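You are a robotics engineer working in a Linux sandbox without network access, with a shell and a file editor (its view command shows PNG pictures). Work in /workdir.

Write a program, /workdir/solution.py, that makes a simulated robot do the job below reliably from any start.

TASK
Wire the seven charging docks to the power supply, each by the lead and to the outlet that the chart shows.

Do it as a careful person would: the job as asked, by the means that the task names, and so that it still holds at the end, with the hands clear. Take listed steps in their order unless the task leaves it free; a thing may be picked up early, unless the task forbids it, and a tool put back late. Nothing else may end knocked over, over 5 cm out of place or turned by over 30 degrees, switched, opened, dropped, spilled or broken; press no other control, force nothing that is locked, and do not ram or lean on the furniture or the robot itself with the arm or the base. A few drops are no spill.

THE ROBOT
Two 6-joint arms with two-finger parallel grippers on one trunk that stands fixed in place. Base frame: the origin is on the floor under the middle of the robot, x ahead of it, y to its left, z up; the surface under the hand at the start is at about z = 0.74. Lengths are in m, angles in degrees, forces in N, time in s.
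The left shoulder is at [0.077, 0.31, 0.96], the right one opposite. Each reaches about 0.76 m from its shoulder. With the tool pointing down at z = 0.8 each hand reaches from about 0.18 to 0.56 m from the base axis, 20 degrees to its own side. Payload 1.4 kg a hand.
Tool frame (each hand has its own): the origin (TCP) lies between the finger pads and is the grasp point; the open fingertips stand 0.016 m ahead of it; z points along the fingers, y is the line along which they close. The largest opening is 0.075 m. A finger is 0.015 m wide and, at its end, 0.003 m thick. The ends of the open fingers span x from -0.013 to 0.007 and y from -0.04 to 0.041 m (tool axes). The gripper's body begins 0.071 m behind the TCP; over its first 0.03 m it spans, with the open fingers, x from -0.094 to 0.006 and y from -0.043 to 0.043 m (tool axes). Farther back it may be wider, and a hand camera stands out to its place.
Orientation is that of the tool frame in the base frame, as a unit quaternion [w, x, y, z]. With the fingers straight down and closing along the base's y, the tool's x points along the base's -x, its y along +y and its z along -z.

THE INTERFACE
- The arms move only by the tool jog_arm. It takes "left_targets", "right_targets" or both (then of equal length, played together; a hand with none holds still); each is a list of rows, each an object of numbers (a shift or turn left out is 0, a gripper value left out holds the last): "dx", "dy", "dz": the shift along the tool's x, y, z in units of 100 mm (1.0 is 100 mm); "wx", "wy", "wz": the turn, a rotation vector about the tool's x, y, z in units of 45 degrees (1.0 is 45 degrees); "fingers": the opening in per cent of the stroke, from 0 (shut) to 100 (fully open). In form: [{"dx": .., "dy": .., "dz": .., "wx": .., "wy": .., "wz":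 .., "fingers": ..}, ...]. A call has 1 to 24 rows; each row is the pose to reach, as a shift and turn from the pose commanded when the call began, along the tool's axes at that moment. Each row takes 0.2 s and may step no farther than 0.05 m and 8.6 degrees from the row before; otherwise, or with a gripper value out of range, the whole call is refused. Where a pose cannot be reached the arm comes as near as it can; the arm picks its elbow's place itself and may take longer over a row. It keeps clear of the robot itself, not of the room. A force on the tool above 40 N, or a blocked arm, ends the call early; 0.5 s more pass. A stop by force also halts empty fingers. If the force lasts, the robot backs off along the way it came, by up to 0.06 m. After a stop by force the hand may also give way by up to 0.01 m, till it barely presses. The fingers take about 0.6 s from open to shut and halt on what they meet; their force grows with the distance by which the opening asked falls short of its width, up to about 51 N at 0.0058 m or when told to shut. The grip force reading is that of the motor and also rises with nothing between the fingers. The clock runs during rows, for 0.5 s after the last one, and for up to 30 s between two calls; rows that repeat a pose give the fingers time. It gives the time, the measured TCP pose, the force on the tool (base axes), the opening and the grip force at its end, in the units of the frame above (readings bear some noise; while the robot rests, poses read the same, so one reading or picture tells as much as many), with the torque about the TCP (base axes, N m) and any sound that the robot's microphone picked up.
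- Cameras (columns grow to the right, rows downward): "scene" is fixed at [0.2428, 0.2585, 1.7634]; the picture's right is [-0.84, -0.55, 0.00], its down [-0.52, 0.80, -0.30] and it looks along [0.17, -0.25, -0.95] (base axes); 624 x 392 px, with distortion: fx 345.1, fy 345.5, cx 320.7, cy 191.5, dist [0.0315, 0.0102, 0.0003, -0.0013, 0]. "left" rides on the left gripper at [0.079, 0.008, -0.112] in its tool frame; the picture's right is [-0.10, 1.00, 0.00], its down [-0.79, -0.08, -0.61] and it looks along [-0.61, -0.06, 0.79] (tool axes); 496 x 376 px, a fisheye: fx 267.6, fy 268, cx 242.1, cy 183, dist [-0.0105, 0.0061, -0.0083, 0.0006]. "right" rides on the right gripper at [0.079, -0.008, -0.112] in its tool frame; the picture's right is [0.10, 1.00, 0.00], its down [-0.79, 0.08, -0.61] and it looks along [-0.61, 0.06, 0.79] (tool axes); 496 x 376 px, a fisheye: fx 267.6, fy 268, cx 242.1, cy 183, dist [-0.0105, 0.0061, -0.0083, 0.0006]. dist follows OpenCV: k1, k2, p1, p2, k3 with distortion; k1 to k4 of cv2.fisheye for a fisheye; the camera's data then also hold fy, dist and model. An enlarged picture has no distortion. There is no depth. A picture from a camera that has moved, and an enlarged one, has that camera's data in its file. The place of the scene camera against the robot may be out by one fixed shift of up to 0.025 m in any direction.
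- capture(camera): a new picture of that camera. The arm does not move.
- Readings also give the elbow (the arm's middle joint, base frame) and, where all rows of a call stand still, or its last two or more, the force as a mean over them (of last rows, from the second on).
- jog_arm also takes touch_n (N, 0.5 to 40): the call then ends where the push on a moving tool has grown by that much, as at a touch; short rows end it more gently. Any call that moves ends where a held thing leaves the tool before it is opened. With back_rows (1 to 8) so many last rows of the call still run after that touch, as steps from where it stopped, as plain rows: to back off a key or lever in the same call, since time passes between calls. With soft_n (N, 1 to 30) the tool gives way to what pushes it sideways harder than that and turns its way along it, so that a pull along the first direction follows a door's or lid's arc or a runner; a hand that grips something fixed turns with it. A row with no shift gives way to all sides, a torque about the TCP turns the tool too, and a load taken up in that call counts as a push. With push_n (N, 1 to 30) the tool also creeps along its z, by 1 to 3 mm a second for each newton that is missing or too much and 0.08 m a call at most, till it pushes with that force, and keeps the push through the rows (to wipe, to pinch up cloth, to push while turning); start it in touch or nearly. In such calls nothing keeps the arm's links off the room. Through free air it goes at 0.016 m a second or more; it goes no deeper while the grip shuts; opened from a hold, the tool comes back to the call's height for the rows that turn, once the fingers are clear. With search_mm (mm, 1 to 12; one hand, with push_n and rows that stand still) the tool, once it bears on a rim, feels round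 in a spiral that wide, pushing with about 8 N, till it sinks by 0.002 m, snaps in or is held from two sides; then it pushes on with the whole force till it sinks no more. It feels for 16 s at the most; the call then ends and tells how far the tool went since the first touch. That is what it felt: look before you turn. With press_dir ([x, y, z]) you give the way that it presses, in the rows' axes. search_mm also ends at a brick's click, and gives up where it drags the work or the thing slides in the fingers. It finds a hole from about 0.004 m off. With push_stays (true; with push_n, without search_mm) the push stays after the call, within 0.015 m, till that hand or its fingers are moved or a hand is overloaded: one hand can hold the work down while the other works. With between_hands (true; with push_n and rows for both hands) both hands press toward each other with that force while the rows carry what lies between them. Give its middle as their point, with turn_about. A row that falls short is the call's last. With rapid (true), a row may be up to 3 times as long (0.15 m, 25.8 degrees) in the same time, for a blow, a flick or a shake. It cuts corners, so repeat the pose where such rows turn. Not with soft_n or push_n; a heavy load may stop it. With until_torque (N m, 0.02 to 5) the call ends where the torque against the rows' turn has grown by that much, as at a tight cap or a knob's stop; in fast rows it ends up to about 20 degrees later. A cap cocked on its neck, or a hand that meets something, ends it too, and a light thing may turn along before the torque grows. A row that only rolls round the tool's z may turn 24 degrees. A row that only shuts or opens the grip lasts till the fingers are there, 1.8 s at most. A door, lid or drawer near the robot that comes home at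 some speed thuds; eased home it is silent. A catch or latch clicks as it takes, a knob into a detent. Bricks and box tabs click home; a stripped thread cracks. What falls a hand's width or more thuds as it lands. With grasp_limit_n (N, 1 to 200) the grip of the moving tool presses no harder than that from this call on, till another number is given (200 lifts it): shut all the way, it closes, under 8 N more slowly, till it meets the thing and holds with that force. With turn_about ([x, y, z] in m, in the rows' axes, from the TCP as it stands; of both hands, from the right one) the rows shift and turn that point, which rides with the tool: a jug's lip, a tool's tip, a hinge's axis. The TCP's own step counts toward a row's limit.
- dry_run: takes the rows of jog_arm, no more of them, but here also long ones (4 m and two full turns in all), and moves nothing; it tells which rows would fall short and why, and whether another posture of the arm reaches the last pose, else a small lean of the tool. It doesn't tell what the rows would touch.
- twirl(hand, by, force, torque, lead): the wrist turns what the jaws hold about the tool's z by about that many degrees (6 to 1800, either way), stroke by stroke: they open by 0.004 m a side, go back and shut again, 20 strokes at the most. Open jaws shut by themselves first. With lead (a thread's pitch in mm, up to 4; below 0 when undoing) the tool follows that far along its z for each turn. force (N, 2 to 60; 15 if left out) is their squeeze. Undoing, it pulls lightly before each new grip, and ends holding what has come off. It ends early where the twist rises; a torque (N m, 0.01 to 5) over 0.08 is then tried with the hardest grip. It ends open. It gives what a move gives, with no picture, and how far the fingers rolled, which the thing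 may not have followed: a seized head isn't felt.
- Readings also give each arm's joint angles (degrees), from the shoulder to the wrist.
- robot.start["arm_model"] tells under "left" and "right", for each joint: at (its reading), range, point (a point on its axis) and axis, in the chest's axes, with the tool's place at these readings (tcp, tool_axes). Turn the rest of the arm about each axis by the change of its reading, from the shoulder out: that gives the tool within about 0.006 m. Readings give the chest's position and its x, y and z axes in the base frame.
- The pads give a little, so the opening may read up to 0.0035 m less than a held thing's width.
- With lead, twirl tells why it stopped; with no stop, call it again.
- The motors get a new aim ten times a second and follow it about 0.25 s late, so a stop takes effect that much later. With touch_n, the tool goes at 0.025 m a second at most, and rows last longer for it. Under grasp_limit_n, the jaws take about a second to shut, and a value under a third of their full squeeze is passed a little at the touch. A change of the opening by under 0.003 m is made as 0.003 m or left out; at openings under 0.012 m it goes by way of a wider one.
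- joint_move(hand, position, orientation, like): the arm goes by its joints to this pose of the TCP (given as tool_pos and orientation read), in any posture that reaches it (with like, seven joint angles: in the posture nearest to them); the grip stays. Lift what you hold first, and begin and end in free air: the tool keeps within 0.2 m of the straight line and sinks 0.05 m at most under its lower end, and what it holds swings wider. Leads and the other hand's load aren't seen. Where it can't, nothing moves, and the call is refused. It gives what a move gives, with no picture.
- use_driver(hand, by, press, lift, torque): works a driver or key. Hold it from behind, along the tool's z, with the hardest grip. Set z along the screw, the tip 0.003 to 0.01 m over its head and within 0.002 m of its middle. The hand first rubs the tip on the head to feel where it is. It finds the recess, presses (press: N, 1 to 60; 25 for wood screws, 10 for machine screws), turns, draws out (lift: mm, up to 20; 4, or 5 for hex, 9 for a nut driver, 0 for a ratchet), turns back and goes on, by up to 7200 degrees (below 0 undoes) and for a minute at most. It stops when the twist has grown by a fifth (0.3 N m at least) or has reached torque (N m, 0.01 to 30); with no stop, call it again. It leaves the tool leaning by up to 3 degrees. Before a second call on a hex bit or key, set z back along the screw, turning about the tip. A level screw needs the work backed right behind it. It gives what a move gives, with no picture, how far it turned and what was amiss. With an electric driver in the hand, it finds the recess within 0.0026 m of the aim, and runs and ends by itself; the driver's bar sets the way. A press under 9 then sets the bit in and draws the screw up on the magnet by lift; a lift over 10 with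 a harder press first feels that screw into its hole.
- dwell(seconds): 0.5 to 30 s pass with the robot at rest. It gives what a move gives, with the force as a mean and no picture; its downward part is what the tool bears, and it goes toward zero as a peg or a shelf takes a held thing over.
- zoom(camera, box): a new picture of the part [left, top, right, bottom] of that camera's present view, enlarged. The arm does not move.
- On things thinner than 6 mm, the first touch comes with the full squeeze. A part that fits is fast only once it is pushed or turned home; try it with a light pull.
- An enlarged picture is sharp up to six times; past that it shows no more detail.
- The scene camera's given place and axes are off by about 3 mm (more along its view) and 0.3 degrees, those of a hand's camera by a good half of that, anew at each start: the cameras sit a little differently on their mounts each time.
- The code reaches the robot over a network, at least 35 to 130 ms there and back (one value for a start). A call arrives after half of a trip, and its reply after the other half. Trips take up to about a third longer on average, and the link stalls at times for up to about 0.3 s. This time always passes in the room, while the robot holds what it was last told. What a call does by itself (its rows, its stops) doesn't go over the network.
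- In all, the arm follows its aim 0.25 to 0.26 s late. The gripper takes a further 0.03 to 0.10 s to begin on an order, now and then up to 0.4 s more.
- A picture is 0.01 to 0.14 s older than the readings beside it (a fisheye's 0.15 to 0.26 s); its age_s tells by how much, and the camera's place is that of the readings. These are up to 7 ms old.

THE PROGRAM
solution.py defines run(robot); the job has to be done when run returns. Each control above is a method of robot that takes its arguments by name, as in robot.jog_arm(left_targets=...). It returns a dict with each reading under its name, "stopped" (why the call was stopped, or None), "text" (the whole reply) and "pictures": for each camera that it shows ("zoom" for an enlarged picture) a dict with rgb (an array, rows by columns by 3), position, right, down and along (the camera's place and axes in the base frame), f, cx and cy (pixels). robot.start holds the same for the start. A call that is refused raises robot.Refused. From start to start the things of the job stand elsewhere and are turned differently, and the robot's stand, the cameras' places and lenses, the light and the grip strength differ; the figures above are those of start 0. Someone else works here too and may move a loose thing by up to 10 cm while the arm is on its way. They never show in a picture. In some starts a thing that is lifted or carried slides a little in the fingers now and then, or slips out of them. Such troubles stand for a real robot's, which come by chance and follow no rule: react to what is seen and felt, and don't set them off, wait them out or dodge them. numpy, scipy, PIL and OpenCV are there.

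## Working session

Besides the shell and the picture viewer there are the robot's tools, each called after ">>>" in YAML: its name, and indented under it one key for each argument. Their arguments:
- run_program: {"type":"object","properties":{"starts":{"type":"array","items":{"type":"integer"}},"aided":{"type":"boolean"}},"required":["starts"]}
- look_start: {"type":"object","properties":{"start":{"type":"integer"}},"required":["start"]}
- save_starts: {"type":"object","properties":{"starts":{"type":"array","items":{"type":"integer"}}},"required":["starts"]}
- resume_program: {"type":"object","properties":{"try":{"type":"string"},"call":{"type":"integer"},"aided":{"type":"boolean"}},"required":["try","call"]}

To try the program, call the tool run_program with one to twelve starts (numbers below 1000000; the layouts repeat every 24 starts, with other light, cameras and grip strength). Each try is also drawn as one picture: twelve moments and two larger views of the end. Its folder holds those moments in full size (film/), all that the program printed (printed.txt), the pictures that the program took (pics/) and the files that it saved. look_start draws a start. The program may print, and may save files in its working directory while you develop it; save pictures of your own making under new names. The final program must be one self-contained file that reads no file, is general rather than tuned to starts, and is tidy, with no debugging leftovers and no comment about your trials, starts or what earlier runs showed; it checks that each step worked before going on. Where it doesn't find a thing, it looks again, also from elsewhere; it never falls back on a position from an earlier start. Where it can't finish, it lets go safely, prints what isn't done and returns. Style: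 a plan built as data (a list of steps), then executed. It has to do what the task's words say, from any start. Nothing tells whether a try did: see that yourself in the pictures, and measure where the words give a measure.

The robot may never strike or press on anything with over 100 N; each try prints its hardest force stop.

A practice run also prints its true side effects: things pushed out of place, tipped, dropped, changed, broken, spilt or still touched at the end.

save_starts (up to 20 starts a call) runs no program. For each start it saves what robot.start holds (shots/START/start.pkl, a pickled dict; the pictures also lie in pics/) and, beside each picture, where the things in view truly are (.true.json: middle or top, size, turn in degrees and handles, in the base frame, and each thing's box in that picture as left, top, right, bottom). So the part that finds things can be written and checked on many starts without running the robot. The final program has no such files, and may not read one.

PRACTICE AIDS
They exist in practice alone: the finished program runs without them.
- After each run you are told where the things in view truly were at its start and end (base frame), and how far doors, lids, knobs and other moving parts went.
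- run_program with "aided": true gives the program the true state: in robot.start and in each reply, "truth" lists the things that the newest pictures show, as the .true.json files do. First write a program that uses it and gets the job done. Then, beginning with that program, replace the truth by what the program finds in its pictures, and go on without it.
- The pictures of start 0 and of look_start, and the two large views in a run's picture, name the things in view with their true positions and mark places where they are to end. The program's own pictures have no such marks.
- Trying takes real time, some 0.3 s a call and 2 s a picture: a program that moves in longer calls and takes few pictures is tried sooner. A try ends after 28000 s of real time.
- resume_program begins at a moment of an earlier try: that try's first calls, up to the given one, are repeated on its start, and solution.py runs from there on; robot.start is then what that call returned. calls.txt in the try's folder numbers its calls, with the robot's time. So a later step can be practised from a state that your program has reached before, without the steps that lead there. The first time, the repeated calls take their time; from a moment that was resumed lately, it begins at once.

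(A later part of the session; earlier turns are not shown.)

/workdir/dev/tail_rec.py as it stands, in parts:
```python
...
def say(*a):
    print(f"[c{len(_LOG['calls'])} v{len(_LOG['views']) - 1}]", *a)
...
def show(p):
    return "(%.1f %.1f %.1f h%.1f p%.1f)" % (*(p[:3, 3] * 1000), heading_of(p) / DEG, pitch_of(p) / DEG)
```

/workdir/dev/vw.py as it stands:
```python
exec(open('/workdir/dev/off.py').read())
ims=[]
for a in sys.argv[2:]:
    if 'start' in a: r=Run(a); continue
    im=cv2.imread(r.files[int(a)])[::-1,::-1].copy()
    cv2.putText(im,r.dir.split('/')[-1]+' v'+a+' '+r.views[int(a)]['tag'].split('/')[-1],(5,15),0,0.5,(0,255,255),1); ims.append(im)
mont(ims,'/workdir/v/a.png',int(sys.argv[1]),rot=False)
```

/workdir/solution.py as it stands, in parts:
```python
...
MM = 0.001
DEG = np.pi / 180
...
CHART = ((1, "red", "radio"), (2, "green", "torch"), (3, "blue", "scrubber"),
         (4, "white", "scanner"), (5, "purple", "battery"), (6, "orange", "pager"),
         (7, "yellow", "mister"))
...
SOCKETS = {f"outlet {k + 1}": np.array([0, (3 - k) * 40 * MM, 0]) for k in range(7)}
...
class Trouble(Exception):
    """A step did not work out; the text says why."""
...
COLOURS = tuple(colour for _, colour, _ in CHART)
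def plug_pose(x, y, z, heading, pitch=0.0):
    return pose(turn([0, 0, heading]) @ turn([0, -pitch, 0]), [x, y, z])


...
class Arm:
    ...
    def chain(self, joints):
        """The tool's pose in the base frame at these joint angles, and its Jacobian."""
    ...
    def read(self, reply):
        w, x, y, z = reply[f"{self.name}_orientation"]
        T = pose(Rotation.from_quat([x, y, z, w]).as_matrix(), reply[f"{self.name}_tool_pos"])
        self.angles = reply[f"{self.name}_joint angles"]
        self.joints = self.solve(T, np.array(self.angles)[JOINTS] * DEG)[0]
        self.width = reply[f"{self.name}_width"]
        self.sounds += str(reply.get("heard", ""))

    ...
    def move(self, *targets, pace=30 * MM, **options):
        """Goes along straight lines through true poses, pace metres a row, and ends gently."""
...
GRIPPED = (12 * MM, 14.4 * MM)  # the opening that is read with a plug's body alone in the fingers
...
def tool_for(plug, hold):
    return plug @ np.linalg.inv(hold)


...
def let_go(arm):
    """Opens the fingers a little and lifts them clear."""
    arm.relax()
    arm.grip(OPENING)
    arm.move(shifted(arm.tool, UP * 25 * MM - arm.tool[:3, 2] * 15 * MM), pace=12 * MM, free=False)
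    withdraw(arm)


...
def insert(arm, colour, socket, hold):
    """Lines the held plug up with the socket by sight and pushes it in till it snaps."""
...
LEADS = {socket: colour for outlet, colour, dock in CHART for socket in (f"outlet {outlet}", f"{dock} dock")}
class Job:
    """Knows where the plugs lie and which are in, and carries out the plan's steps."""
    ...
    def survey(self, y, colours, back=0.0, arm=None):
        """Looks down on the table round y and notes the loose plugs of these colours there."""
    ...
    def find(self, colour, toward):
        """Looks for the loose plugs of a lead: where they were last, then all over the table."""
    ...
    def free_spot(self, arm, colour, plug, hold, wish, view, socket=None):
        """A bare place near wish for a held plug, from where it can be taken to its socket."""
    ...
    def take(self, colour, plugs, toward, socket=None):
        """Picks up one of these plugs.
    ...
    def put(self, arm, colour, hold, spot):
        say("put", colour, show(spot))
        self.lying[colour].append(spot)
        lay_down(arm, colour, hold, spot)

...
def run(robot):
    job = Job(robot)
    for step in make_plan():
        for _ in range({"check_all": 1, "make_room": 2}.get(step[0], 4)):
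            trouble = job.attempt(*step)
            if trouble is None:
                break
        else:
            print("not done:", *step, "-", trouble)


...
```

View /workdir/v/a.png

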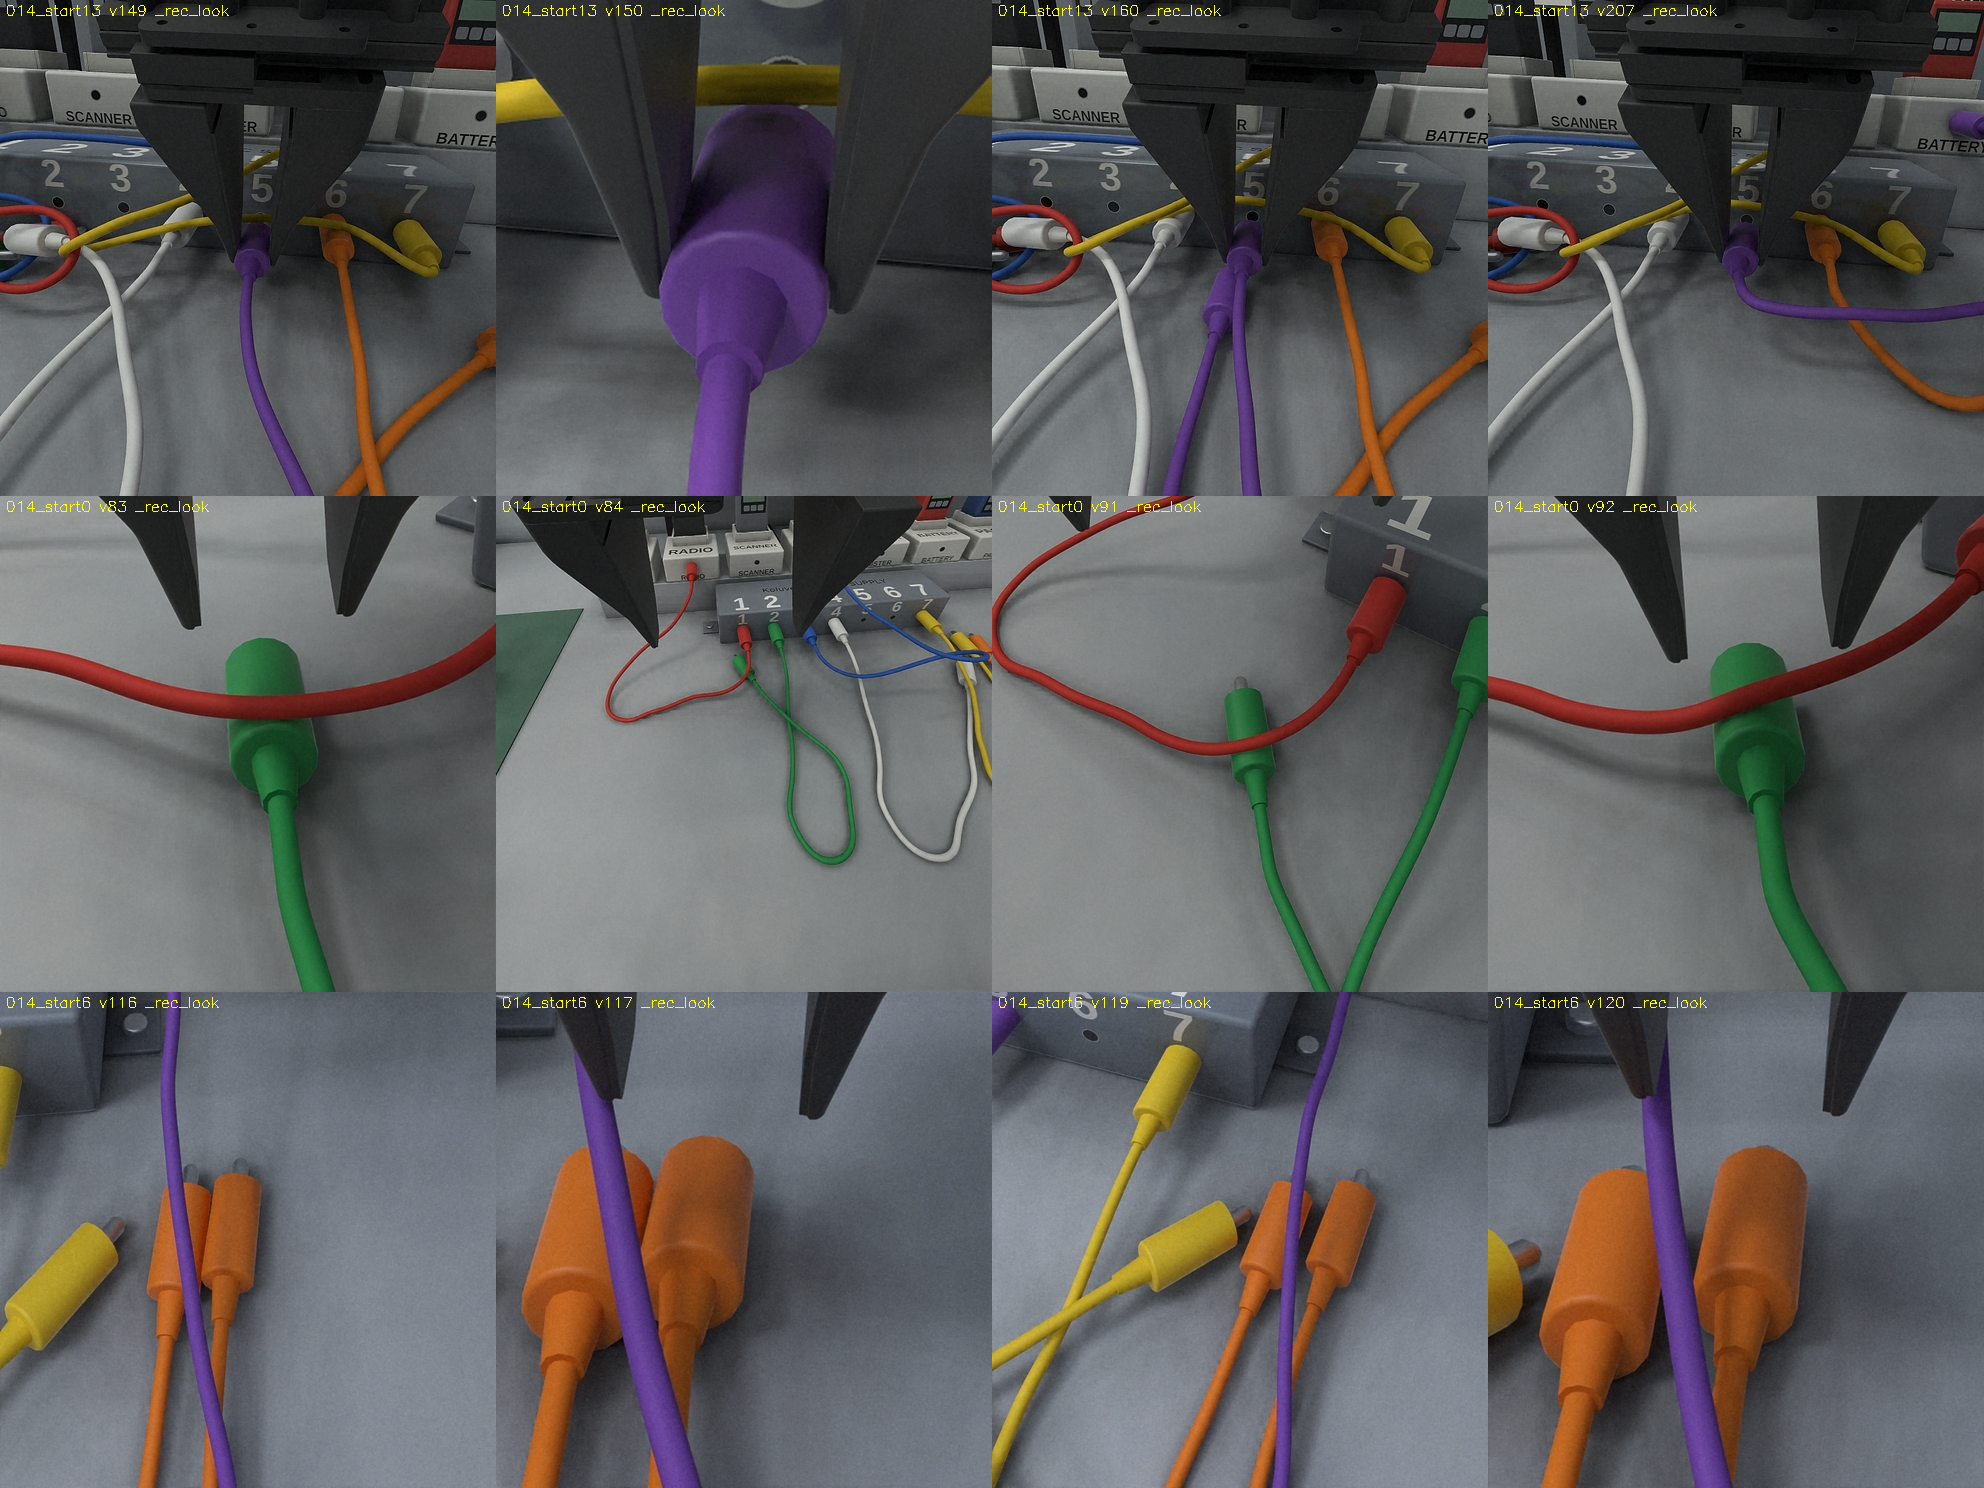

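```bash
cd /workdir; for s in 0 13 16 2 21 22 6 7; do grep -m2 "survey left" runs/014_start$s/printed.txt | cut -c1-30 | tr '\n' ' '; echo; done; python3 dev/vw.py 4 014_start13 8 9 21 22 014_start0 9 014_start16 9 014_start2 9 014_start21 9 014_start22 9 014_start6 9 014_start7 9 014_start7 19
```

```text
[c21 v8] survey left 60 red(12 [c23 v9] survey left 280 red(1 
[c21 v8] survey left 60 green( [c23 v9] survey left 280 red(- 
[c21 v8] survey left 60 red(21 [c23 v9] survey left 280 red(2 
[c21 v8] survey left 60 green( [c23 v9] survey left 280 red(- 
[c21 v8] survey left 60 green( [c23 v9] survey left 280 red(- 
[c21 v8] survey left 60 green( [c23 v9] survey left 280 red(1 
[c21 v8] survey left 60 green( [c23 v9] survey left 280 red(2 
[c21 v8] survey left 60 green( [c23 v9] survey left 280 red(1 
```

View /workdir/v/a.png

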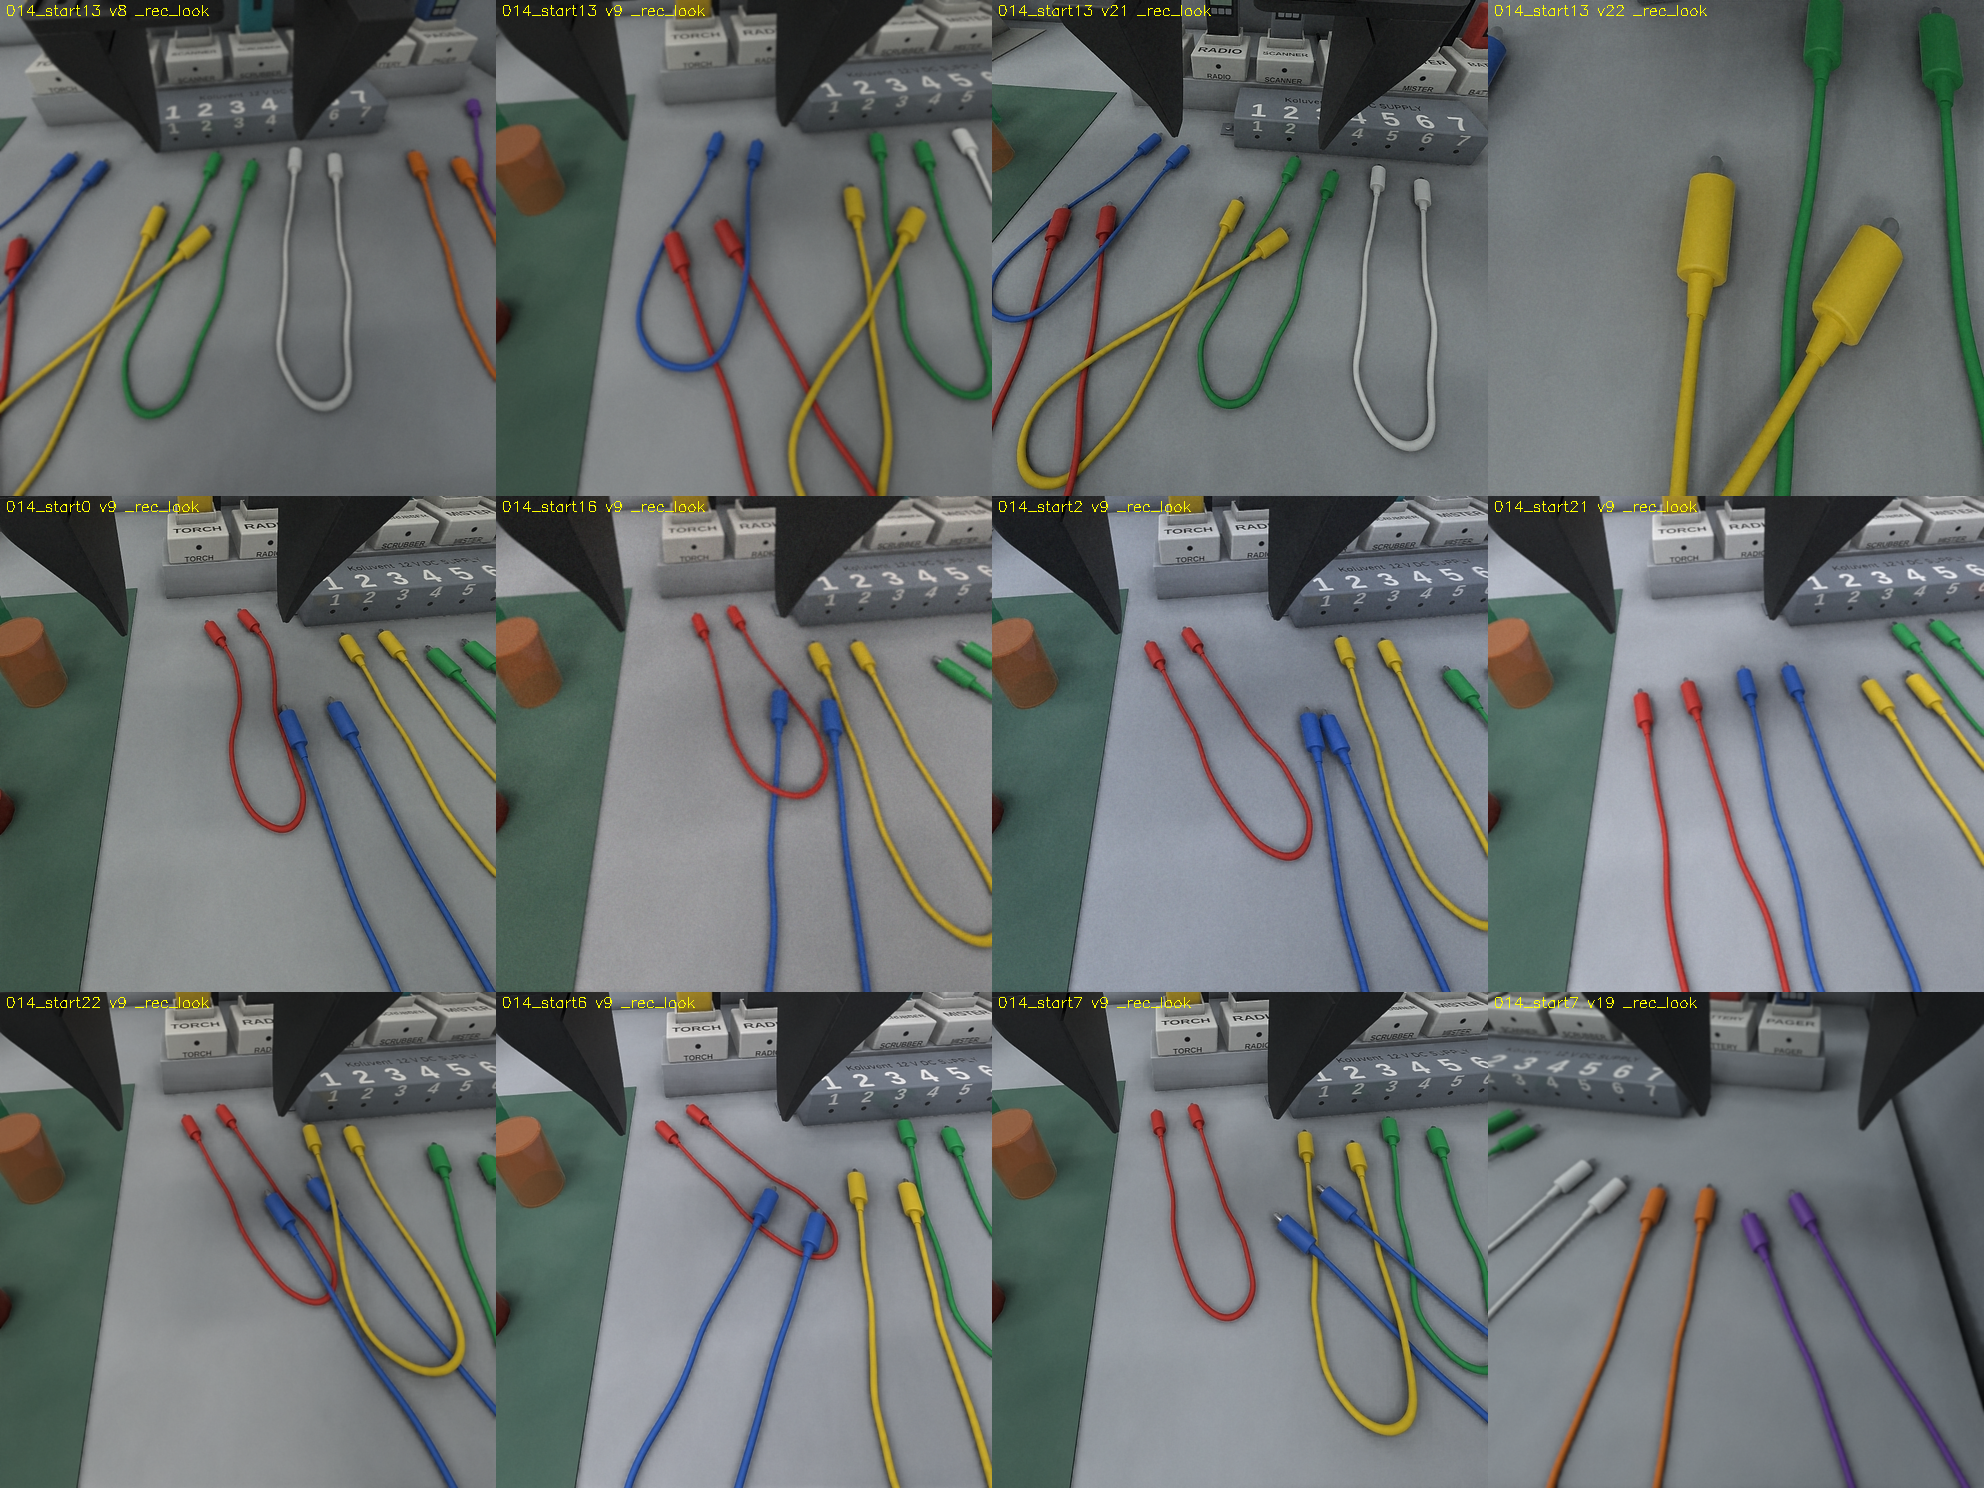

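```bash
cd /workdir; python3 - <<'P'
import json,glob
t=json.load(open(glob.glob('shots/0/pics/*left*.true.json')[0]))
print(type(t)); print(json.dumps(t)[:1500])
P
cat > dev/exp5.py <<'P'

def truth(robot, colour):
    r = robot.capture(camera="scene")
    return [t for t in r.get("truth", []) if colour in str(t.get("name", ""))]

def high(arm, hold, x, y, z):
    opts = [tool_for(plug_pose(x, y, z, 0, p * DEG), hold) for p in (0, 15, 30, 45, 60)]
    return next(filter(arm.reaches, opts), opts[-1])

def tell(arm, colour, hold, tag):
    inv = arm.base
    say(tag, show(arm.tool @ hold), "strain %.1f" % (arm.strain / DEG), "tcp", arm.chain(arm.joints)[0][:3, 3].round(3), [(t["name"], t.get("middle")) for t in truth(arm.robot, colour)])

def draw_out(arm, colour, hold, spot, socket):
    x, y, _ = (arm.tool @ hold)[:3, 3]
    x = min(x, -60 * MM)
    for z in (100, 200, 300, 400):
        arm.move(high(arm, hold, x, y, z * MM), pace=25 * MM)
        tell(arm, colour, hold, "up")
    arm.move(high(arm, hold, spot[0] + 60 * MM, spot[1], 400 * MM), pace=25 * MM)
    tell(arm, colour, hold, "over")
    arm.move(high(arm, hold, spot[0] + 60 * MM, spot[1], 340 * MM), high(arm, hold, spot[0] - 40 * MM, spot[1], 250 * MM), pace=20 * MM)
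    tell(arm, colour, hold, "touch")
    arm.move(high(arm, hold, -90 * MM, (spot[1] + SOCKETS[socket][1]) / 2, 120 * MM), pace=20 * MM)
    tell(arm, colour, hold, "low")

SPOTS = dict(red=190, green=170, white=60, blue=-20, orange=-170, purple=-150, yellow=-180)
def connect(self, socket):
    colour, mouth = LEADS[socket], SOCKETS[socket]
    for relays in range(5):
        arm, hold, plug, alone, direct = self.take(colour, self.find(colour, mouth[1]), mouth, socket)
        if direct and (alone or relays > 2 and arm.width < GRIPPED[1]):
            break
        self.put(arm, colour, hold, self.free_spot(arm, colour, plug, hold, plug[:3, 3], self.overview, socket))
    else:
        raise Trouble(f"the {colour} plug cannot be brought to {socket}")
    if not any(LEADS[s] == colour for s in self.plugged):
        spot = np.array([-90, SPOTS[colour], 0]) * MM
        draw_out(arm, colour, hold, spot, socket)
        self.lying[colour] = [plug_pose(*spot, 0)]
    insert(arm, colour, socket, hold)
    self.plugged.add(socket)
    self.tried.clear()
    let_go(arm)
    self.survey(mouth[1], COLOURS)
Job.connect = connect
def make_plan():
    ends = {colour: (f"outlet {outlet}", f"{dock} dock") for outlet, colour, dock in CHART}
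    plan = [("get_bearings", "left"), ("get_bearings", "right")]
    for w in "yellow:0 red:0 red:1 green:0 green:1 white:0 white:1 blue:0 blue:1".split():
        c, e = w.split(":")
        plan.append(("connect", ends[c][int(e)]))
    return plan
P
cat src/[a-z]_*.py dev/exp5.py dev/tail_rec.py > solution.py; echo "MODE='P'" >> solution.py; sed -i 's/"make_room": 2}.get(step\[0\], 4)/"make_room": 2}.get(step[0], 2)/' solution.py; python3 -m py_compile solution.py
```

```text
<class 'dict'>
{"time_s": 0.0, "things": [{"name": "red lead", "centre": [0.388, 0.211, 0.743], "corners": [[0.308, 0.203, 0.742], [0.487, 0.189, 0.747], [0.471, 0.232, 0.747], [0.314, 0.232, 0.742]], "top_z": 0.747, "box": [104, 110, 144, 202]}, {"name": "red plug", "centre": [0.491, 0.24, 0.747], "size": [0.015, 0.015, 0.048], "yaw": 111.0, "tilt": 90, "foot_top_z": [0.74, 0.755]}, {"name": "red plug", "centre": [0.508, 0.196, 0.747], "size": [0.015, 0.015, 0.048], "yaw": 111.0, "tilt": 90, "foot_top_z": [0.74, 0.755]}, {"name": "blue lead", "centre": [0.257, 0.156, 0.743], "corners": [[0.177, 0.166, 0.742], [0.182, 0.129, 0.742], [0.351, 0.139, 0.747], [0.348, 0.185, 0.747]], "top_z": 0.747, "box": [43, 32, 119, 148]}, {"name": "blue plug", "centre": [0.37, 0.186, 0.747], "size": [0.015, 0.015, 0.048], "yaw": 94.0, "tilt": 90, "foot_top_z": [0.74, 0.755], "box": [103, 138, 117, 164]}, {"name": "blue plug", "centre": [0.373, 0.141, 0.747], "size": [0.015, 0.015, 0.048], "yaw": 94.0, "tilt": 90, "foot_top_z": [0.74, 0.755], "box": [84, 143, 98, 167]}, {"name": "yellow lead", "centre": [0.337, 0.069, 0.743], "corners": [[0.264, 0.084, 0.742], [0.262, 0.048, 0.742], [0.43, 0.047, 0.747], [0.43, 0.094, 0.747]], "top_z": 0.747, "box": [33, 93, 90, 184]}, {"name": "yellow plug", "centre": [0.451, 0.094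, 0.747], "size": [0.015, 0.015, 0.048], "yaw": 91.0, "tilt": 90, "foot_top_z": [0.74, 0.755], "box": [81, 182, 93, 201]}, {"name": "yellow plug", "centre": [0.452, 0.048, 0.747], "size": [0.015, 
```

```bash
cd /workdir; python3 - <<'P'
s=open('dev/exp5.py').read()
s=s.replace('''    return [t for t in r.get("truth", []) if colour in str(t.get("name", ""))]''','''    things = r.get("truth", [])
    things = things.get("things", []) if isinstance(things, dict) else things
    return [t for t in things if colour in str(t.get("name", ""))]''').replace('t.get("middle")','t.get("centre"), t.get("tilt")')
open('dev/exp5.py','w').write(s)
P
cat src/[a-z]_*.py dev/exp5.py dev/tail_rec.py > solution.py; echo "MODE='P'" >> solution.py; sed -i 's/"make_room": 2}.get(step\[0\], 4)/"make_room": 2}.get(step[0], 2)/' solution.py; python3 -m py_compile solution.py
```

```text
(no output)
```

>>> run_program:
  starts: [13,7,22,2]
  aided: true

```text
start 13: the program ran to its end; ended at 511 s after 361 calls; force stops 0; side effects: none; picture: runs/015_start13/film.png
truly, at the start (base frame, m): red lead middle [0.262, 0.175, 0.744]; red plug middle [0.367, 0.234, 0.747], turned 107.0 degrees; red plug middle [0.374, 0.19, 0.747], turned 109.0 degrees; blue lead middle [0.369, 0.21, 0.745]; blue plug middle [0.483, 0.188, 0.747], turned 68.0 degrees; blue plug middle [0.465, 0.146, 0.747], turned 68.0 degrees; yellow lead middle [0.293, 0.113, 0.746]; yellow plug middle [0.394, 0.068, 0.748], turned -108.0 degrees; yellow plug middle [0.37, 0.028, 0.747], turned -140.0 degrees; green lead middle [0.346, 0.03, 0.743]; green plug middle [0.461, 0.007, 0.747], turned 68.0 degrees; green plug middle [0.443, -0.036, 0.747], turned 67.0 degrees; white lead middle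 [0.34, -0.077, 0.743]; white plug middle [0.457, -0.093, 0.747], turned 71.0 degrees; white plug middle [0.442, -0.136, 0.747], turned 71.0 degrees; orange lead middle [0.317, -0.215, 0.743]
truly, at the end (base frame, m): red lead middle [0.36, 0.095, 0.743]; red plug middle [0.351, 0.212, 0.748], turned 177.0 degrees; red plug middle [0.373, 0.207, 0.748], turned -178.0 degrees; blue lead middle [0.418, -0.081, 0.771]; blue plug middle [0.481, -0.03, 0.764], turned 90.0 degrees; blue plug middle [0.556, -0.07, 0.819], turned 90.0 degrees; yellow lead middle [0.339, -0.178, 0.75]; yellow plug middle [0.393, -0.256, 0.747], turned -106.0 degrees; yellow plug middle [0.481, -0.19, 0.764], turned -90.0 degrees; green lead middle [0.444, 0.121, 0.766]; green plug middle [0.481, 0.01, 0.764], turned 90.0 degrees; green plug middle [0.555, 0.199, 0.818], turned 91.0 degrees; white lead middle [0.439, 0.017, 0.769]; white plug middle [0.481, -0.07, 0.764], turned 89.0 degrees; white plug middle [0.555, 0.019, 0.819], turned 92.0 degrees; orange lead middle [0.317, -0.215, 0.743]

[c307 v66] over (-31.1 -21.2 396.8 h-0.6 p44.5) strain 0.8 tcp [ 0.44 -0.1   1.18] [('blue lead', [0.406, -0.04, 0.966], None), ('blue plug', [0.46, -0.09, 1.158], 134), ('blue plug', [0.374, 0.012, 0.762], 25)]
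[c309 v66] touch (-128.3 -20.8 250.8 h0.2 p15.6) strain 0.5 tcp [ 0.35 -0.1   1.04] [('blue lead', [0.337, -0.09, 0.859], None), ('blue plug', [0.363, -0.09, 1.014], 105), ('blue plug', [0.369, -0.003, 0.748], 90)]
[c311 v66] low (-90.9 9.4 120.0 h-0.3 p0.3) strain 0.5 tcp [ 0.39 -0.07  0.91] [('blue lead', [0.313, -0.072, 0.789], None), ('blue plug', [0.399, -0.062, 0.884], 90), ('blue plug', [0.372, -0.003, 0.748], 90)]
[c312 v66]   carry (-57.5 39.4 80.7 h0.0 p-0.2) strain 0.3
[c313 v66]   carry (-57.7 39.7 -0.1 h-0.1 p-0.2) strain 0.5
[c316 v68] held (8.6 0.2 -15.0 h0.7 p1.3) 0.69 expected (9.1 0.4 -15.0 h1.3 p1.5) cover 0.00 w 0.0135
[c316 v68] socket True [0.   1.   1.19] tip [-14.42  -1.76  -1.03] bias [-0.13  0.09 -0.01 -0.35  0.21  0.05]
[c318 v68] near [-2.01 -0.2   0.09]
[c319 v68] poke [ 4.35  0.09 -0.67]
[c320 v68]   push (4, 4) [7.04 1.03 0.74] 
[c321 v68]   push (8, 12, 15, 18, 20, 20) [20.66  5.55  3.69] snap
[c328 v69] survey right 40 blue(-83.7 92.1 -19.4 h71.2 p-4.9)
[c328 v69] ===== connect ('scrubber dock',)
[c330 v70] survey right 92 blue(-84.6 90.3 -19.4 h76.1 p1.5)
[c332 v71] choice right (-86.3 93.1 -17.6 h70.9 p-4.4) hold (12.0 0.0 -12.0 h0.0 p0.0) direct True cover 0.00
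[c334 v72] hover (-87.8 94.3 -16.9 h71.3 p-5.4) 1.00 (-88.5 91.5 -14.3 h71.4 p-7.7) 1.00 (-89.9 84.8 -8.6 h72.0 p-10.7) 0.52
[c338 v72] down [0.58 0.09 2.06]
[c339 v72] grip 0.0133
[c341 v73] held (13.3 1.5 -12.7 h0.1 p0.5) 0.65 expected (10.9 0.0 -13.8 h0.0 p0.0) cover 0.00 w 0.0133
[c342 v73]   carry (-87.5 95.1 78.3 h71.4 p-5.4) strain 0.3
[c343 v73]   carry (-51.0 63.6 80.4 h47.8 p-3.7) strain 0.2
[c344 v73]   carry (-16.6 32.3 81.4 h24.1 p-1.9) strain 0.2
[c345 v73]   carry (18.0 0.1 80.3 h0.1 p-0.2) strain 0.4
[c346 v73]   carry (19.6 1.3 57.9 h-0.3 p0.3) strain 0.3
[c349 v75] held (13.1 1.5 -12.6 h0.2 p0.5) 0.65 expected (13.3 1.5 -12.7 h0.1 p0.5) cover 0.00 w 0.0133
[c349 v75] socket True [-0.    0.14  0.95] tip [-14.46  -0.47  -2.72] bias [-0.16  0.02 -0.44 -0.08  0.03 -0.07]
[c352 v75] near [-3.21 -0.14  0.22]
[c353 v75] poke [ 4.62 -0.47 -2.8 ]
[c354 v75]   push (4, 4) [6.99 0.48 0.13] 
[c355 v75]   push (8, 12, 15, 18, 20, 20) [19.82 -0.48  2.08] snap
[c361 v76] survey right 0 orange(-62.0 -163.3 -18.9 h-20.6 p-3.8)
real time 757 in calls 721

start 7: the program ran to its end; ended at 622 s after 460 calls; force stops 0; side effects: none; picture: runs/015_start7/film.png
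truly, at the start (base frame, m): red lead middle [0.391, 0.255, 0.743]; red plug middle [0.501, 0.293, 0.747], turned 97.0 degrees; red plug middle [0.507, 0.247, 0.747], turned 97.0 degrees; blue lead middle [0.268, 0.097, 0.744]; blue plug middle [0.356, 0.178, 0.747], turned 124.0 degrees; blue plug middle [0.379, 0.132, 0.748], turned 117.0 degrees; yellow lead middle [0.328, 0.147, 0.744]; yellow plug middle [0.447, 0.134, 0.747], turned 72.0 degrees; yellow plug middle [0.426, 0.089, 0.747], turned 73.0 degrees; green lead middle [0.344, 0.063, 0.743]; green plug middle [0.458, 0.032, 0.747], turned 64.0 degrees; green plug middle [0.437, -0.008, 0.747], turned 64.0 degrees; white lead middle [0.282, -0.08, 0.743]; white plug middle [0.398, -0.098, 0.747], turned 70.0 degrees; white plug middle [0.383, -0.141, 0.747], turned 70.0 degrees; orange lead middle [0.265, -0.222, 0.743]
truly, at the end (base frame, m): red lead middle [0.424, 0.169, 0.771]; red plug middle [0.555, 0.16, 0.819], turned 90.0 degrees; red plug middle [0.48, 0.1, 0.765], turned 90.0 degrees; blue lead middle [0.437, 0.018, 0.77]; blue plug middle [0.556, -0.02, 0.819], turned -90.0 degrees; blue plug middle [0.485, -0.029, 0.747], turned -171.0 degrees; yellow lead middle [0.356, -0.158, 0.751]; yellow plug middle [0.433, -0.228, 0.749], turned 58.0 degrees; yellow plug middle [0.481, -0.14, 0.764], turned 90.0 degrees; green lead middle [0.432, 0.177, 0.779]; green plug middle [0.481, 0.061, 0.764], turned 89.0 degrees; green plug middle [0.556, 0.25, 0.819], turned 91.0 degrees; white lead middle [0.434, 0.062, 0.77]; white plug middle [0.481, -0.02, 0.764], turned 90.0 degrees; white plug middle [0.556, 0.07, 0.819], turned 91.0 degrees; orange lead middle [0.271, -0.214, 0.743]
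5.5 h0.0 p0.0) direct True cover 0.17
[c418 v83] hover (-111.2 187.6 -15.6 h57.1 p5.7) 0.87 (-112.3 185.4 -13.9 h57.2 p3.7) 0.87 (-110.1 186.7 -7.7 h55.9 p4.1) 0.28
[c422 v83] down [-0.05  3.08  5.15]
[c423 v83] grip 0.0133
[c425 v84] held (7.7 -1.4 -18.1 h0.3 p-1.0) 0.69 expected (6.1 0.0 -18.7 h0.0 p0.0) cover 0.00 w 0.0133
[c427 v84] up (-112.1 186.9 105.6 h0.4 p0.2) strain 0.1 tcp [0.37 0.17 0.89] [('blue lead', [0.29, 0.157, 0.799], None), ('blue plug', [0.38, 0.163, 0.867], 89), ('blue plug', [0.394, 0.134, 0.752], 69)]
[c429 v84] up (-111.7 184.9 195.1 h0.4 p29.1) strain 1.0 tcp [0.36 0.17 0.97] [('blue lead', [0.314, 0.182, 0.844], None), ('blue plug', [0.381, 0.164, 0.954], 118), ('blue plug', [0.395, 0.132, 0.754], 61)]
[c431 v84] up (-111.6 180.9 297.5 h0.2 p45.0) strain 0.4 tcp [0.36 0.17 1.07] [('blue lead', [0.344, 0.171, 0.907], None), ('blue plug', [0.381, 0.161, 1.056], 134), ('blue plug', [0.388, 0.134, 0.759], 40)]
[c433 v84] up (-111.8 180.5 401.4 h-0.7 p59.9) strain 1.2 tcp [0.36 0.16 1.18] [('blue lead', [0.346, 0.155, 0.964], None), ('blue plug', [0.381, 0.161, 1.16], 149), ('blue plug', [0.316, 0.177, 0.763], 12)]
[c435 v84] over (-28.3 -18.1 395.6 h0.5 p30.3) strain 1.0 tcp [ 0.45 -0.04  1.18] [('blue lead', [0.405, -0.048, 0.973], None), ('blue plug', [0.461, -0.037, 1.159], 119), ('blue plug', [0.395, -0.041, 0.764], 4)]
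[c437 v84] touch (-127.3 -18.4 255.5 h-0.1 p0.6) strain 0.3 tcp [ 0.35 -0.03  1.04] [('blue lead', [0.282, -0.053, 0.895], None), ('blue plug', [0.365, -0.039, 1.02], 90), ('blue plug', [0.379, -0.036, 0.754], 58)]
[c439 v84] low (-90.6 -11.3 117.8 h0.0 p-0.4) strain 0.2 tcp [ 0.39 -0.02  0.91] [('blue lead', [0.297, -0.021, 0.802], None), ('blue plug', [0.4, -0.03, 0.883], 89), ('blue plug', [0.409, -0.033, 0.748], 90)]
[c440 v84]   carry (-35.5 -3.8 100.4 h0.1 p0.1) strain 0.1
[c441 v84]   carry (17.9 0.3 80.7 h-0.0 p-0.1) strain 0.2
[c442 v84]   carry (18.8 1.4 56.3 h0.1 p0.2) strain 0.3
[c445 v86] held (6.8 -1.4 -17.5 h0.5 p-1.3) 0.78 expected (7.7 -1.4 -18.1 h0.3 p-1.0) cover 0.01 w 0.0133
[c445 v86] socket True [ 0.   -0.15  1.58] tip [-15.71   0.51  -2.36] bias [-0.07  0.02 -0.45 -0.17 -0.07 -0.02]
[c452 v86] near [-2.89  0.33  0.68]
[c453 v86] poke [ 4.86 -1.73  0.11]
[c454 v86]   push (4, 4) [ 6.53 -0.89  1.18] 
[c455 v86]   push (8, 12, 15, 18, 20, 20) [19.64 -4.34  3.8 ] snap
[c460 v87] survey right 0 blue(-11.6 13.8 -17.8 h168.3 p-2.1) orange(-108.2 -153.7 -19.5 h6.7 p-5.1)
real time 928 in calls 900

start 22: the program ran to its end; ended at 600 s after 452 calls; force stops 0; side effects: none; picture: runs/015_start22/film.png
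truly, at the start (base frame, m): red lead middle [0.395, 0.156, 0.743]; red plug middle [0.497, 0.215, 0.747], turned 108.0 degrees; red plug middle [0.511, 0.171, 0.747], turned 108.0 degrees; blue lead middle [0.279, 0.086, 0.744]; blue plug middle [0.383, 0.142, 0.748], turned 107.0 degrees; blue plug middle [0.396, 0.097, 0.747], turned 107.0 degrees; yellow lead middle [0.349, 0.072, 0.748]; yellow plug middle [0.465, 0.081, 0.747], turned 82.0 degrees; yellow plug middle [0.458, 0.035, 0.747], turned 81.0 degrees; green lead middle [0.307, -0.013, 0.743]; green plug middle [0.422, -0.038, 0.747], turned 67.0 degrees; green plug middle [0.404, -0.08, 0.747], turned 67.0 degrees; white lead middle [0.335, -0.204, 0.743]; white plug middle [0.428, -0.133, 0.747], turned 117.0 degrees; white plug middle [0.448, -0.174, 0.747], turned 117.0 degrees; orange lead middle [0.396, -0.329, 0.744]
truly, at the end (base frame, m): red lead middle [0.419, 0.111, 0.768]; red plug middle [0.556, 0.11, 0.819], turned 90.0 degrees; red plug middle [0.481, 0.05, 0.764], turned 90.0 degrees; blue lead middle [0.435, -0.086, 0.816]; blue plug middle [0.481, -0.03, 0.764], turned 90.0 degrees; blue plug middle [0.556, -0.07, 0.819], turned 90.0 degrees; yellow lead middle [0.382, -0.158, 0.749]; yellow plug middle [0.431, -0.251, 0.748], turned 17.0 degrees; yellow plug middle [0.481, -0.19, 0.764], turned 90.0 degrees; green lead middle [0.43, 0.133, 0.772]; green plug middle [0.48, 0.011, 0.764], turned 87.0 degrees; green plug middle [0.556, 0.2, 0.819], turned -90.0 degrees; white lead middle [0.461, -0.044, 0.801]; white plug middle [0.481, -0.07, 0.764], turned 90.0 degrees; white plug middle [0.556, 0.02, 0.819], turned 90.0 degrees; orange lead middle [0.396, -0.329, 0.744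]
rain 0.2
[c389 v80] held (11.5 1.7 -12.3 h0.1 p4.4) 0.69 expected (11.8 1.9 -12.4 h0.4 p4.3) cover 0.00 w 0.0134
[c389 v80] socket True [0.   0.71 1.06] tip [-12.98   0.1   -1.36] bias [-0.02  0.2  -0.43  0.05  0.11  0.19]
[c392 v80] near [-7.09  0.22 -0.17]
[c393 v80] poke [ 4.74 -0.19 -0.91]
[c394 v80]   push (4, 4) [6.6  0.37 0.32] 
[c395 v80]   push (8, 12, 15, 18, 20, 20) [21.08  4.26  2.34] snap
[c403 v81] survey right 40 blue(-92.1 158.8 -16.5 h48.6 p5.0)
[c403 v81] ===== connect ('scrubber dock',)
[c405 v82] survey right 159 blue(-91.5 153.1 -17.1 h43.7 p1.9)
[c407 v83] choice right (-94.7 155.5 -12.5 h49.5 p7.5) hold (12.0 0.0 -15.5 h0.0 p0.0) direct True cover 0.00
[c409 v84] hover (-96.2 160.5 -9.1 h49.5 p8.3) 0.50 (-99.5 156.2 -3.9 h50.5 p15.0) 1.00 (-101.9 153.0 -1.8 h50.5 p12.1) 0.98
[c411 v84] down [ 0.55 -0.06  1.69]
[c412 v84] grip 0.012
[c414 v85] held (9.3 -0.2 -17.8 h-0.4 p4.0) 0.63 expected (7.0 0.0 -18.1 h0.0 p0.0) cover 0.00 w 0.012
[c415 v85]   carry (-96.2 155.2 78.3 h49.9 p18.4) strain 0.7
[c415 v85] TROUBLE the blue plug slipped out of the fingers
[c420 v85] ===== connect ('scrubber dock',)
[c422 v86] survey right 0 blue(-96.0 155.7 -18.4 h70.1 p0.5)
[c424 v87] choice right (-102.4 160.8 -12.9 h74.2 p8.7) hold (9.0 0.0 -15.5 h0.0 p0.0) direct True cover 0.01
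[c426 v88] hover (-102.3 160.2 -10.4 h73.7 p12.3) 0.91 (-103.0 157.2 -8.6 h73.9 p9.5) 0.91 (-104.3 150.5 -4.8 h75.2 p5.4) 0.63
[c430 v88] down [-1.43  0.9   0.23]
[c431 v88] grip 0.0132
[c433 v89] held (5.2 -0.1 -16.6 h2.2 p-0.1) 0.7 expected (7.8 0.0 -16.1 h0.0 p0.0) cover 0.00 w 0.0132
[c434 v89]   carry (-104.9 153.5 76.8 h75.7 p9.7) strain 0.2
[c435 v89]   carry (-63.0 107.2 83.3 h50.3 p7.2) strain 0.3
[c436 v89]   carry (-23.5 52.8 80.5 h25.2 p3.2) strain 0.4
[c437 v89]   carry (17.3 -0.4 79.8 h0.3 p-0.1) strain 0.4
[c438 v89]   carry (16.8 1.3 55.9 h-0.3 p0.1) strain 0.1
[c441 v91] held (5.2 -0.1 -16.6 h2.6 p0.1) 0.81 expected (5.2 -0.1 -16.6 h2.2 p-0.1) cover 0.01 w 0.0132
[c441 v91] socket True [-0.    0.18  1.55] tip [-12.44   0.01  -0.64] bias [-0.13  0.03 -0.18 -0.43  0.18 -0.07]
[c443 v91] near [-5.78 -0.3  -0.45]
[c444 v91] poke [ 3.27 -0.43 -1.58]
[c445 v91]   push (4, 4) [ 6.37 -0.01 -0.27] 
[c446 v91]   stop: stopped in row 6 (right hand): the arm was blocked; the commanded pose is now the measured one
[c446 v91]   push (8, 12, 15, 18, 20, 20) [14.77 -0.21  1.24] snap
[c452 v92] survey right 0 yellow(-64.6 -183.9 -18.7 h-70.6 p-3.9)
real time 916 in calls 884

start 2: the program ran to its end; ended at 553 s after 407 calls; force stops 0; side effects: none; picture: runs/015_start2/film.png
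truly, at the start (base frame, m): red lead middle [0.368, 0.134, 0.743]; red plug middle [0.466, 0.199, 0.747], turned 112.0 degrees; red plug middle [0.483, 0.156, 0.747], turned 112.0 degrees; blue lead middle [0.25, 0.065, 0.743]; blue plug middle [0.365, 0.063, 0.747], turned 80.0 degrees; blue plug middle [0.362, 0.045, 0.747], turned 90.0 degrees; yellow lead middle [0.332, -0.008, 0.743]; yellow plug middle [0.449, -0.008, 0.747], turned 79.0 degrees; yellow plug middle [0.439, -0.053, 0.747], turned 78.0 degrees; green lead middle [0.279, -0.111, 0.743]; green plug middle [0.395, -0.097, 0.747], turned 86.0 degrees; green plug middle [0.392, -0.143, 0.747], turned 86.0 degrees; white lead middle [0.256, -0.208, 0.743]; white plug middle [0.371, -0.186, 0.747], turned 90.0 degrees; white plug middle [0.37, -0.232, 0.747], turned 90.0 degrees; orange lead middle [0.426, -0.331, 0.744]
truly, at the end (base frame, m): red lead middle [0.433, 0.08, 0.77]; red plug middle [0.556, 0.06, 0.819], turned 90.0 degrees; red plug middle [0.481, 0.0, 0.764], turned 90.0 degrees; blue lead middle [0.255, 0.071, 0.743]; blue plug middle [0.371, 0.09, 0.748], turned 83.0 degrees; blue plug middle [0.367, 0.033, 0.747], turned 83.0 degrees; yellow lead middle [0.365, -0.217, 0.747]; yellow plug middle [0.342, -0.329, 0.751], turned -16.0 degrees; yellow plug middle [0.481, -0.24, 0.764], turned 90.0 degrees; green lead middle [0.433, 0.075, 0.774]; green plug middle [0.481, -0.04, 0.764], turned 90.0 degrees; green plug middle [0.556, 0.15, 0.819], turned 90.0 degrees; white lead middle [0.435, -0.037, 0.771]; white plug middle [0.481, -0.12, 0.764], turned 90.0 degrees; white plug middle [0.555, -0.03, 0.819], turned 92.0 degrees; orange lead middle [0.426, -0.331, 0.744]
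 p-0.1) strain 0.2
[c334 v68] held (11.3 -0.5 -13.8 h-0.1 p1.9) 0.65 expected (10.7 -0.7 -13.5 h-0.5 p1.6) cover 0.00 w 0.0135
[c334 v68] socket True [0.   0.25 1.26] tip [-13.17   1.98   0.68] bias [ 0.08  0.25 -0.39 -0.27  0.23  0.02]
[c338 v68] near [-7.4  -0.25 -0.08]
[c339 v68] poke [ 3.53 -1.4  -5.01]
[c340 v68]   push (4, 4) [ 4.79 -2.64 -3.82] 
[c341 v68]   push (8, 12, 15, 18, 20, 20) [19.   -5.14  2.75] snap
[c347 v69] survey right 90
[c347 v69] ===== connect ('outlet 3',)
[c349 v70] survey right 40
[c351 v71] survey right 0 blue(-129.7 167.0 -19.5 h3.0 p-3.6)
[c353 v72] choice right (-133.7 166.1 -18.6 h0.1 p-0.8) hold (17.0 0.0 -15.5 h0.0 p0.0) direct True cover 0.00
[c355 v73] hover (-132.2 166.7 -17.1 h-0.1 p0.5) 1.00 (-135.3 166.5 -14.9 h0.1 p-1.8) 1.00 (-141.6 165.9 -10.5 h1.2 p-5.3) 0.70
[c357 v73] down [3.03 2.22 6.93]
[c358 v73] grip 0.0
[c358 v73] TROUBLE the fingers missed the blue plug
[c362 v73] ===== connect ('outlet 3',)
[c364 v74] survey right 167 blue(-127.2 186.3 -19.4 h-5.6 p-4.7) blue(-132.4 167.5 -19.3 h3.5 p-4.8)
[c366 v75] choice right (-130.2 169.2 -18.9 h4.2 p-0.1) hold (17.0 0.0 -12.0 h0.0 p0.0) direct True cover 0.00
[c368 v76] hover (-131.4 171.2 -17.3 h4.0 p0.8) 1.00 (-134.2 170.7 -15.3 h4.3 p-1.4) 1.00 (-140.5 168.9 -9.4 h3.3 p-0.4) 0.37
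[c373 v76] down [0.78 5.6  9.93]
[c374 v76] grip 0.0108
[c374 v76] TROUBLE the fingers missed the blue plug
not done: connect outlet 3 - the fingers missed the blue plug
[c378 v76] ===== connect ('scrubber dock',)
[c380 v77] survey right 177 blue(-131.2 172.1 -19.3 h1.2 p-4.6)
[c382 v78] choice right (-130.3 174.1 -18.9 h1.7 p-1.0) hold (17.0 0.0 -15.5 h0.0 p0.0) direct True cover 0.00
[c384 v79] hover (-130.9 175.9 -17.2 h1.7 p0.6) 1.00 (-133.8 175.6 -15.1 h2.0 p-1.6) 1.00 (-139.1 174.9 -11.0 h2.7 p-5.6) 0.74
[c389 v79] down [1.57 4.8  7.56]
[c390 v79] grip 0.0
[c390 v79] TROUBLE the fingers missed the blue plug
[c394 v79] ===== connect ('scrubber dock',)
[c396 v80] survey right 172 blue(-125.1 196.8 -19.5 h-3.8 p-6.2) blue(-130.6 178.6 -19.4 h4.2 p-4.7)
[c398 v81] choice right (-128.9 180.8 -18.3 h4.8 p-0.4) hold (17.0 0.0 -15.5 h0.0 p0.0) direct True cover 0.00
[c400 v82] hover (-131.2 181.1 -18.6 h4.8 p-0.2) 1.00 (-134.7 180.5 -16.0 h5.1 p-2.8) 1.00 (-137.6 180.1 -7.6 h5.7 p0.4) 0.22
[c402 v82] down [3.12 3.24 7.8 ]
[c403 v82] grip 0.0
[c403 v82] TROUBLE the fingers missed the blue plug
not done: connect scrubber dock - the fingers missed the blue plug
real time 754 in calls 725
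```

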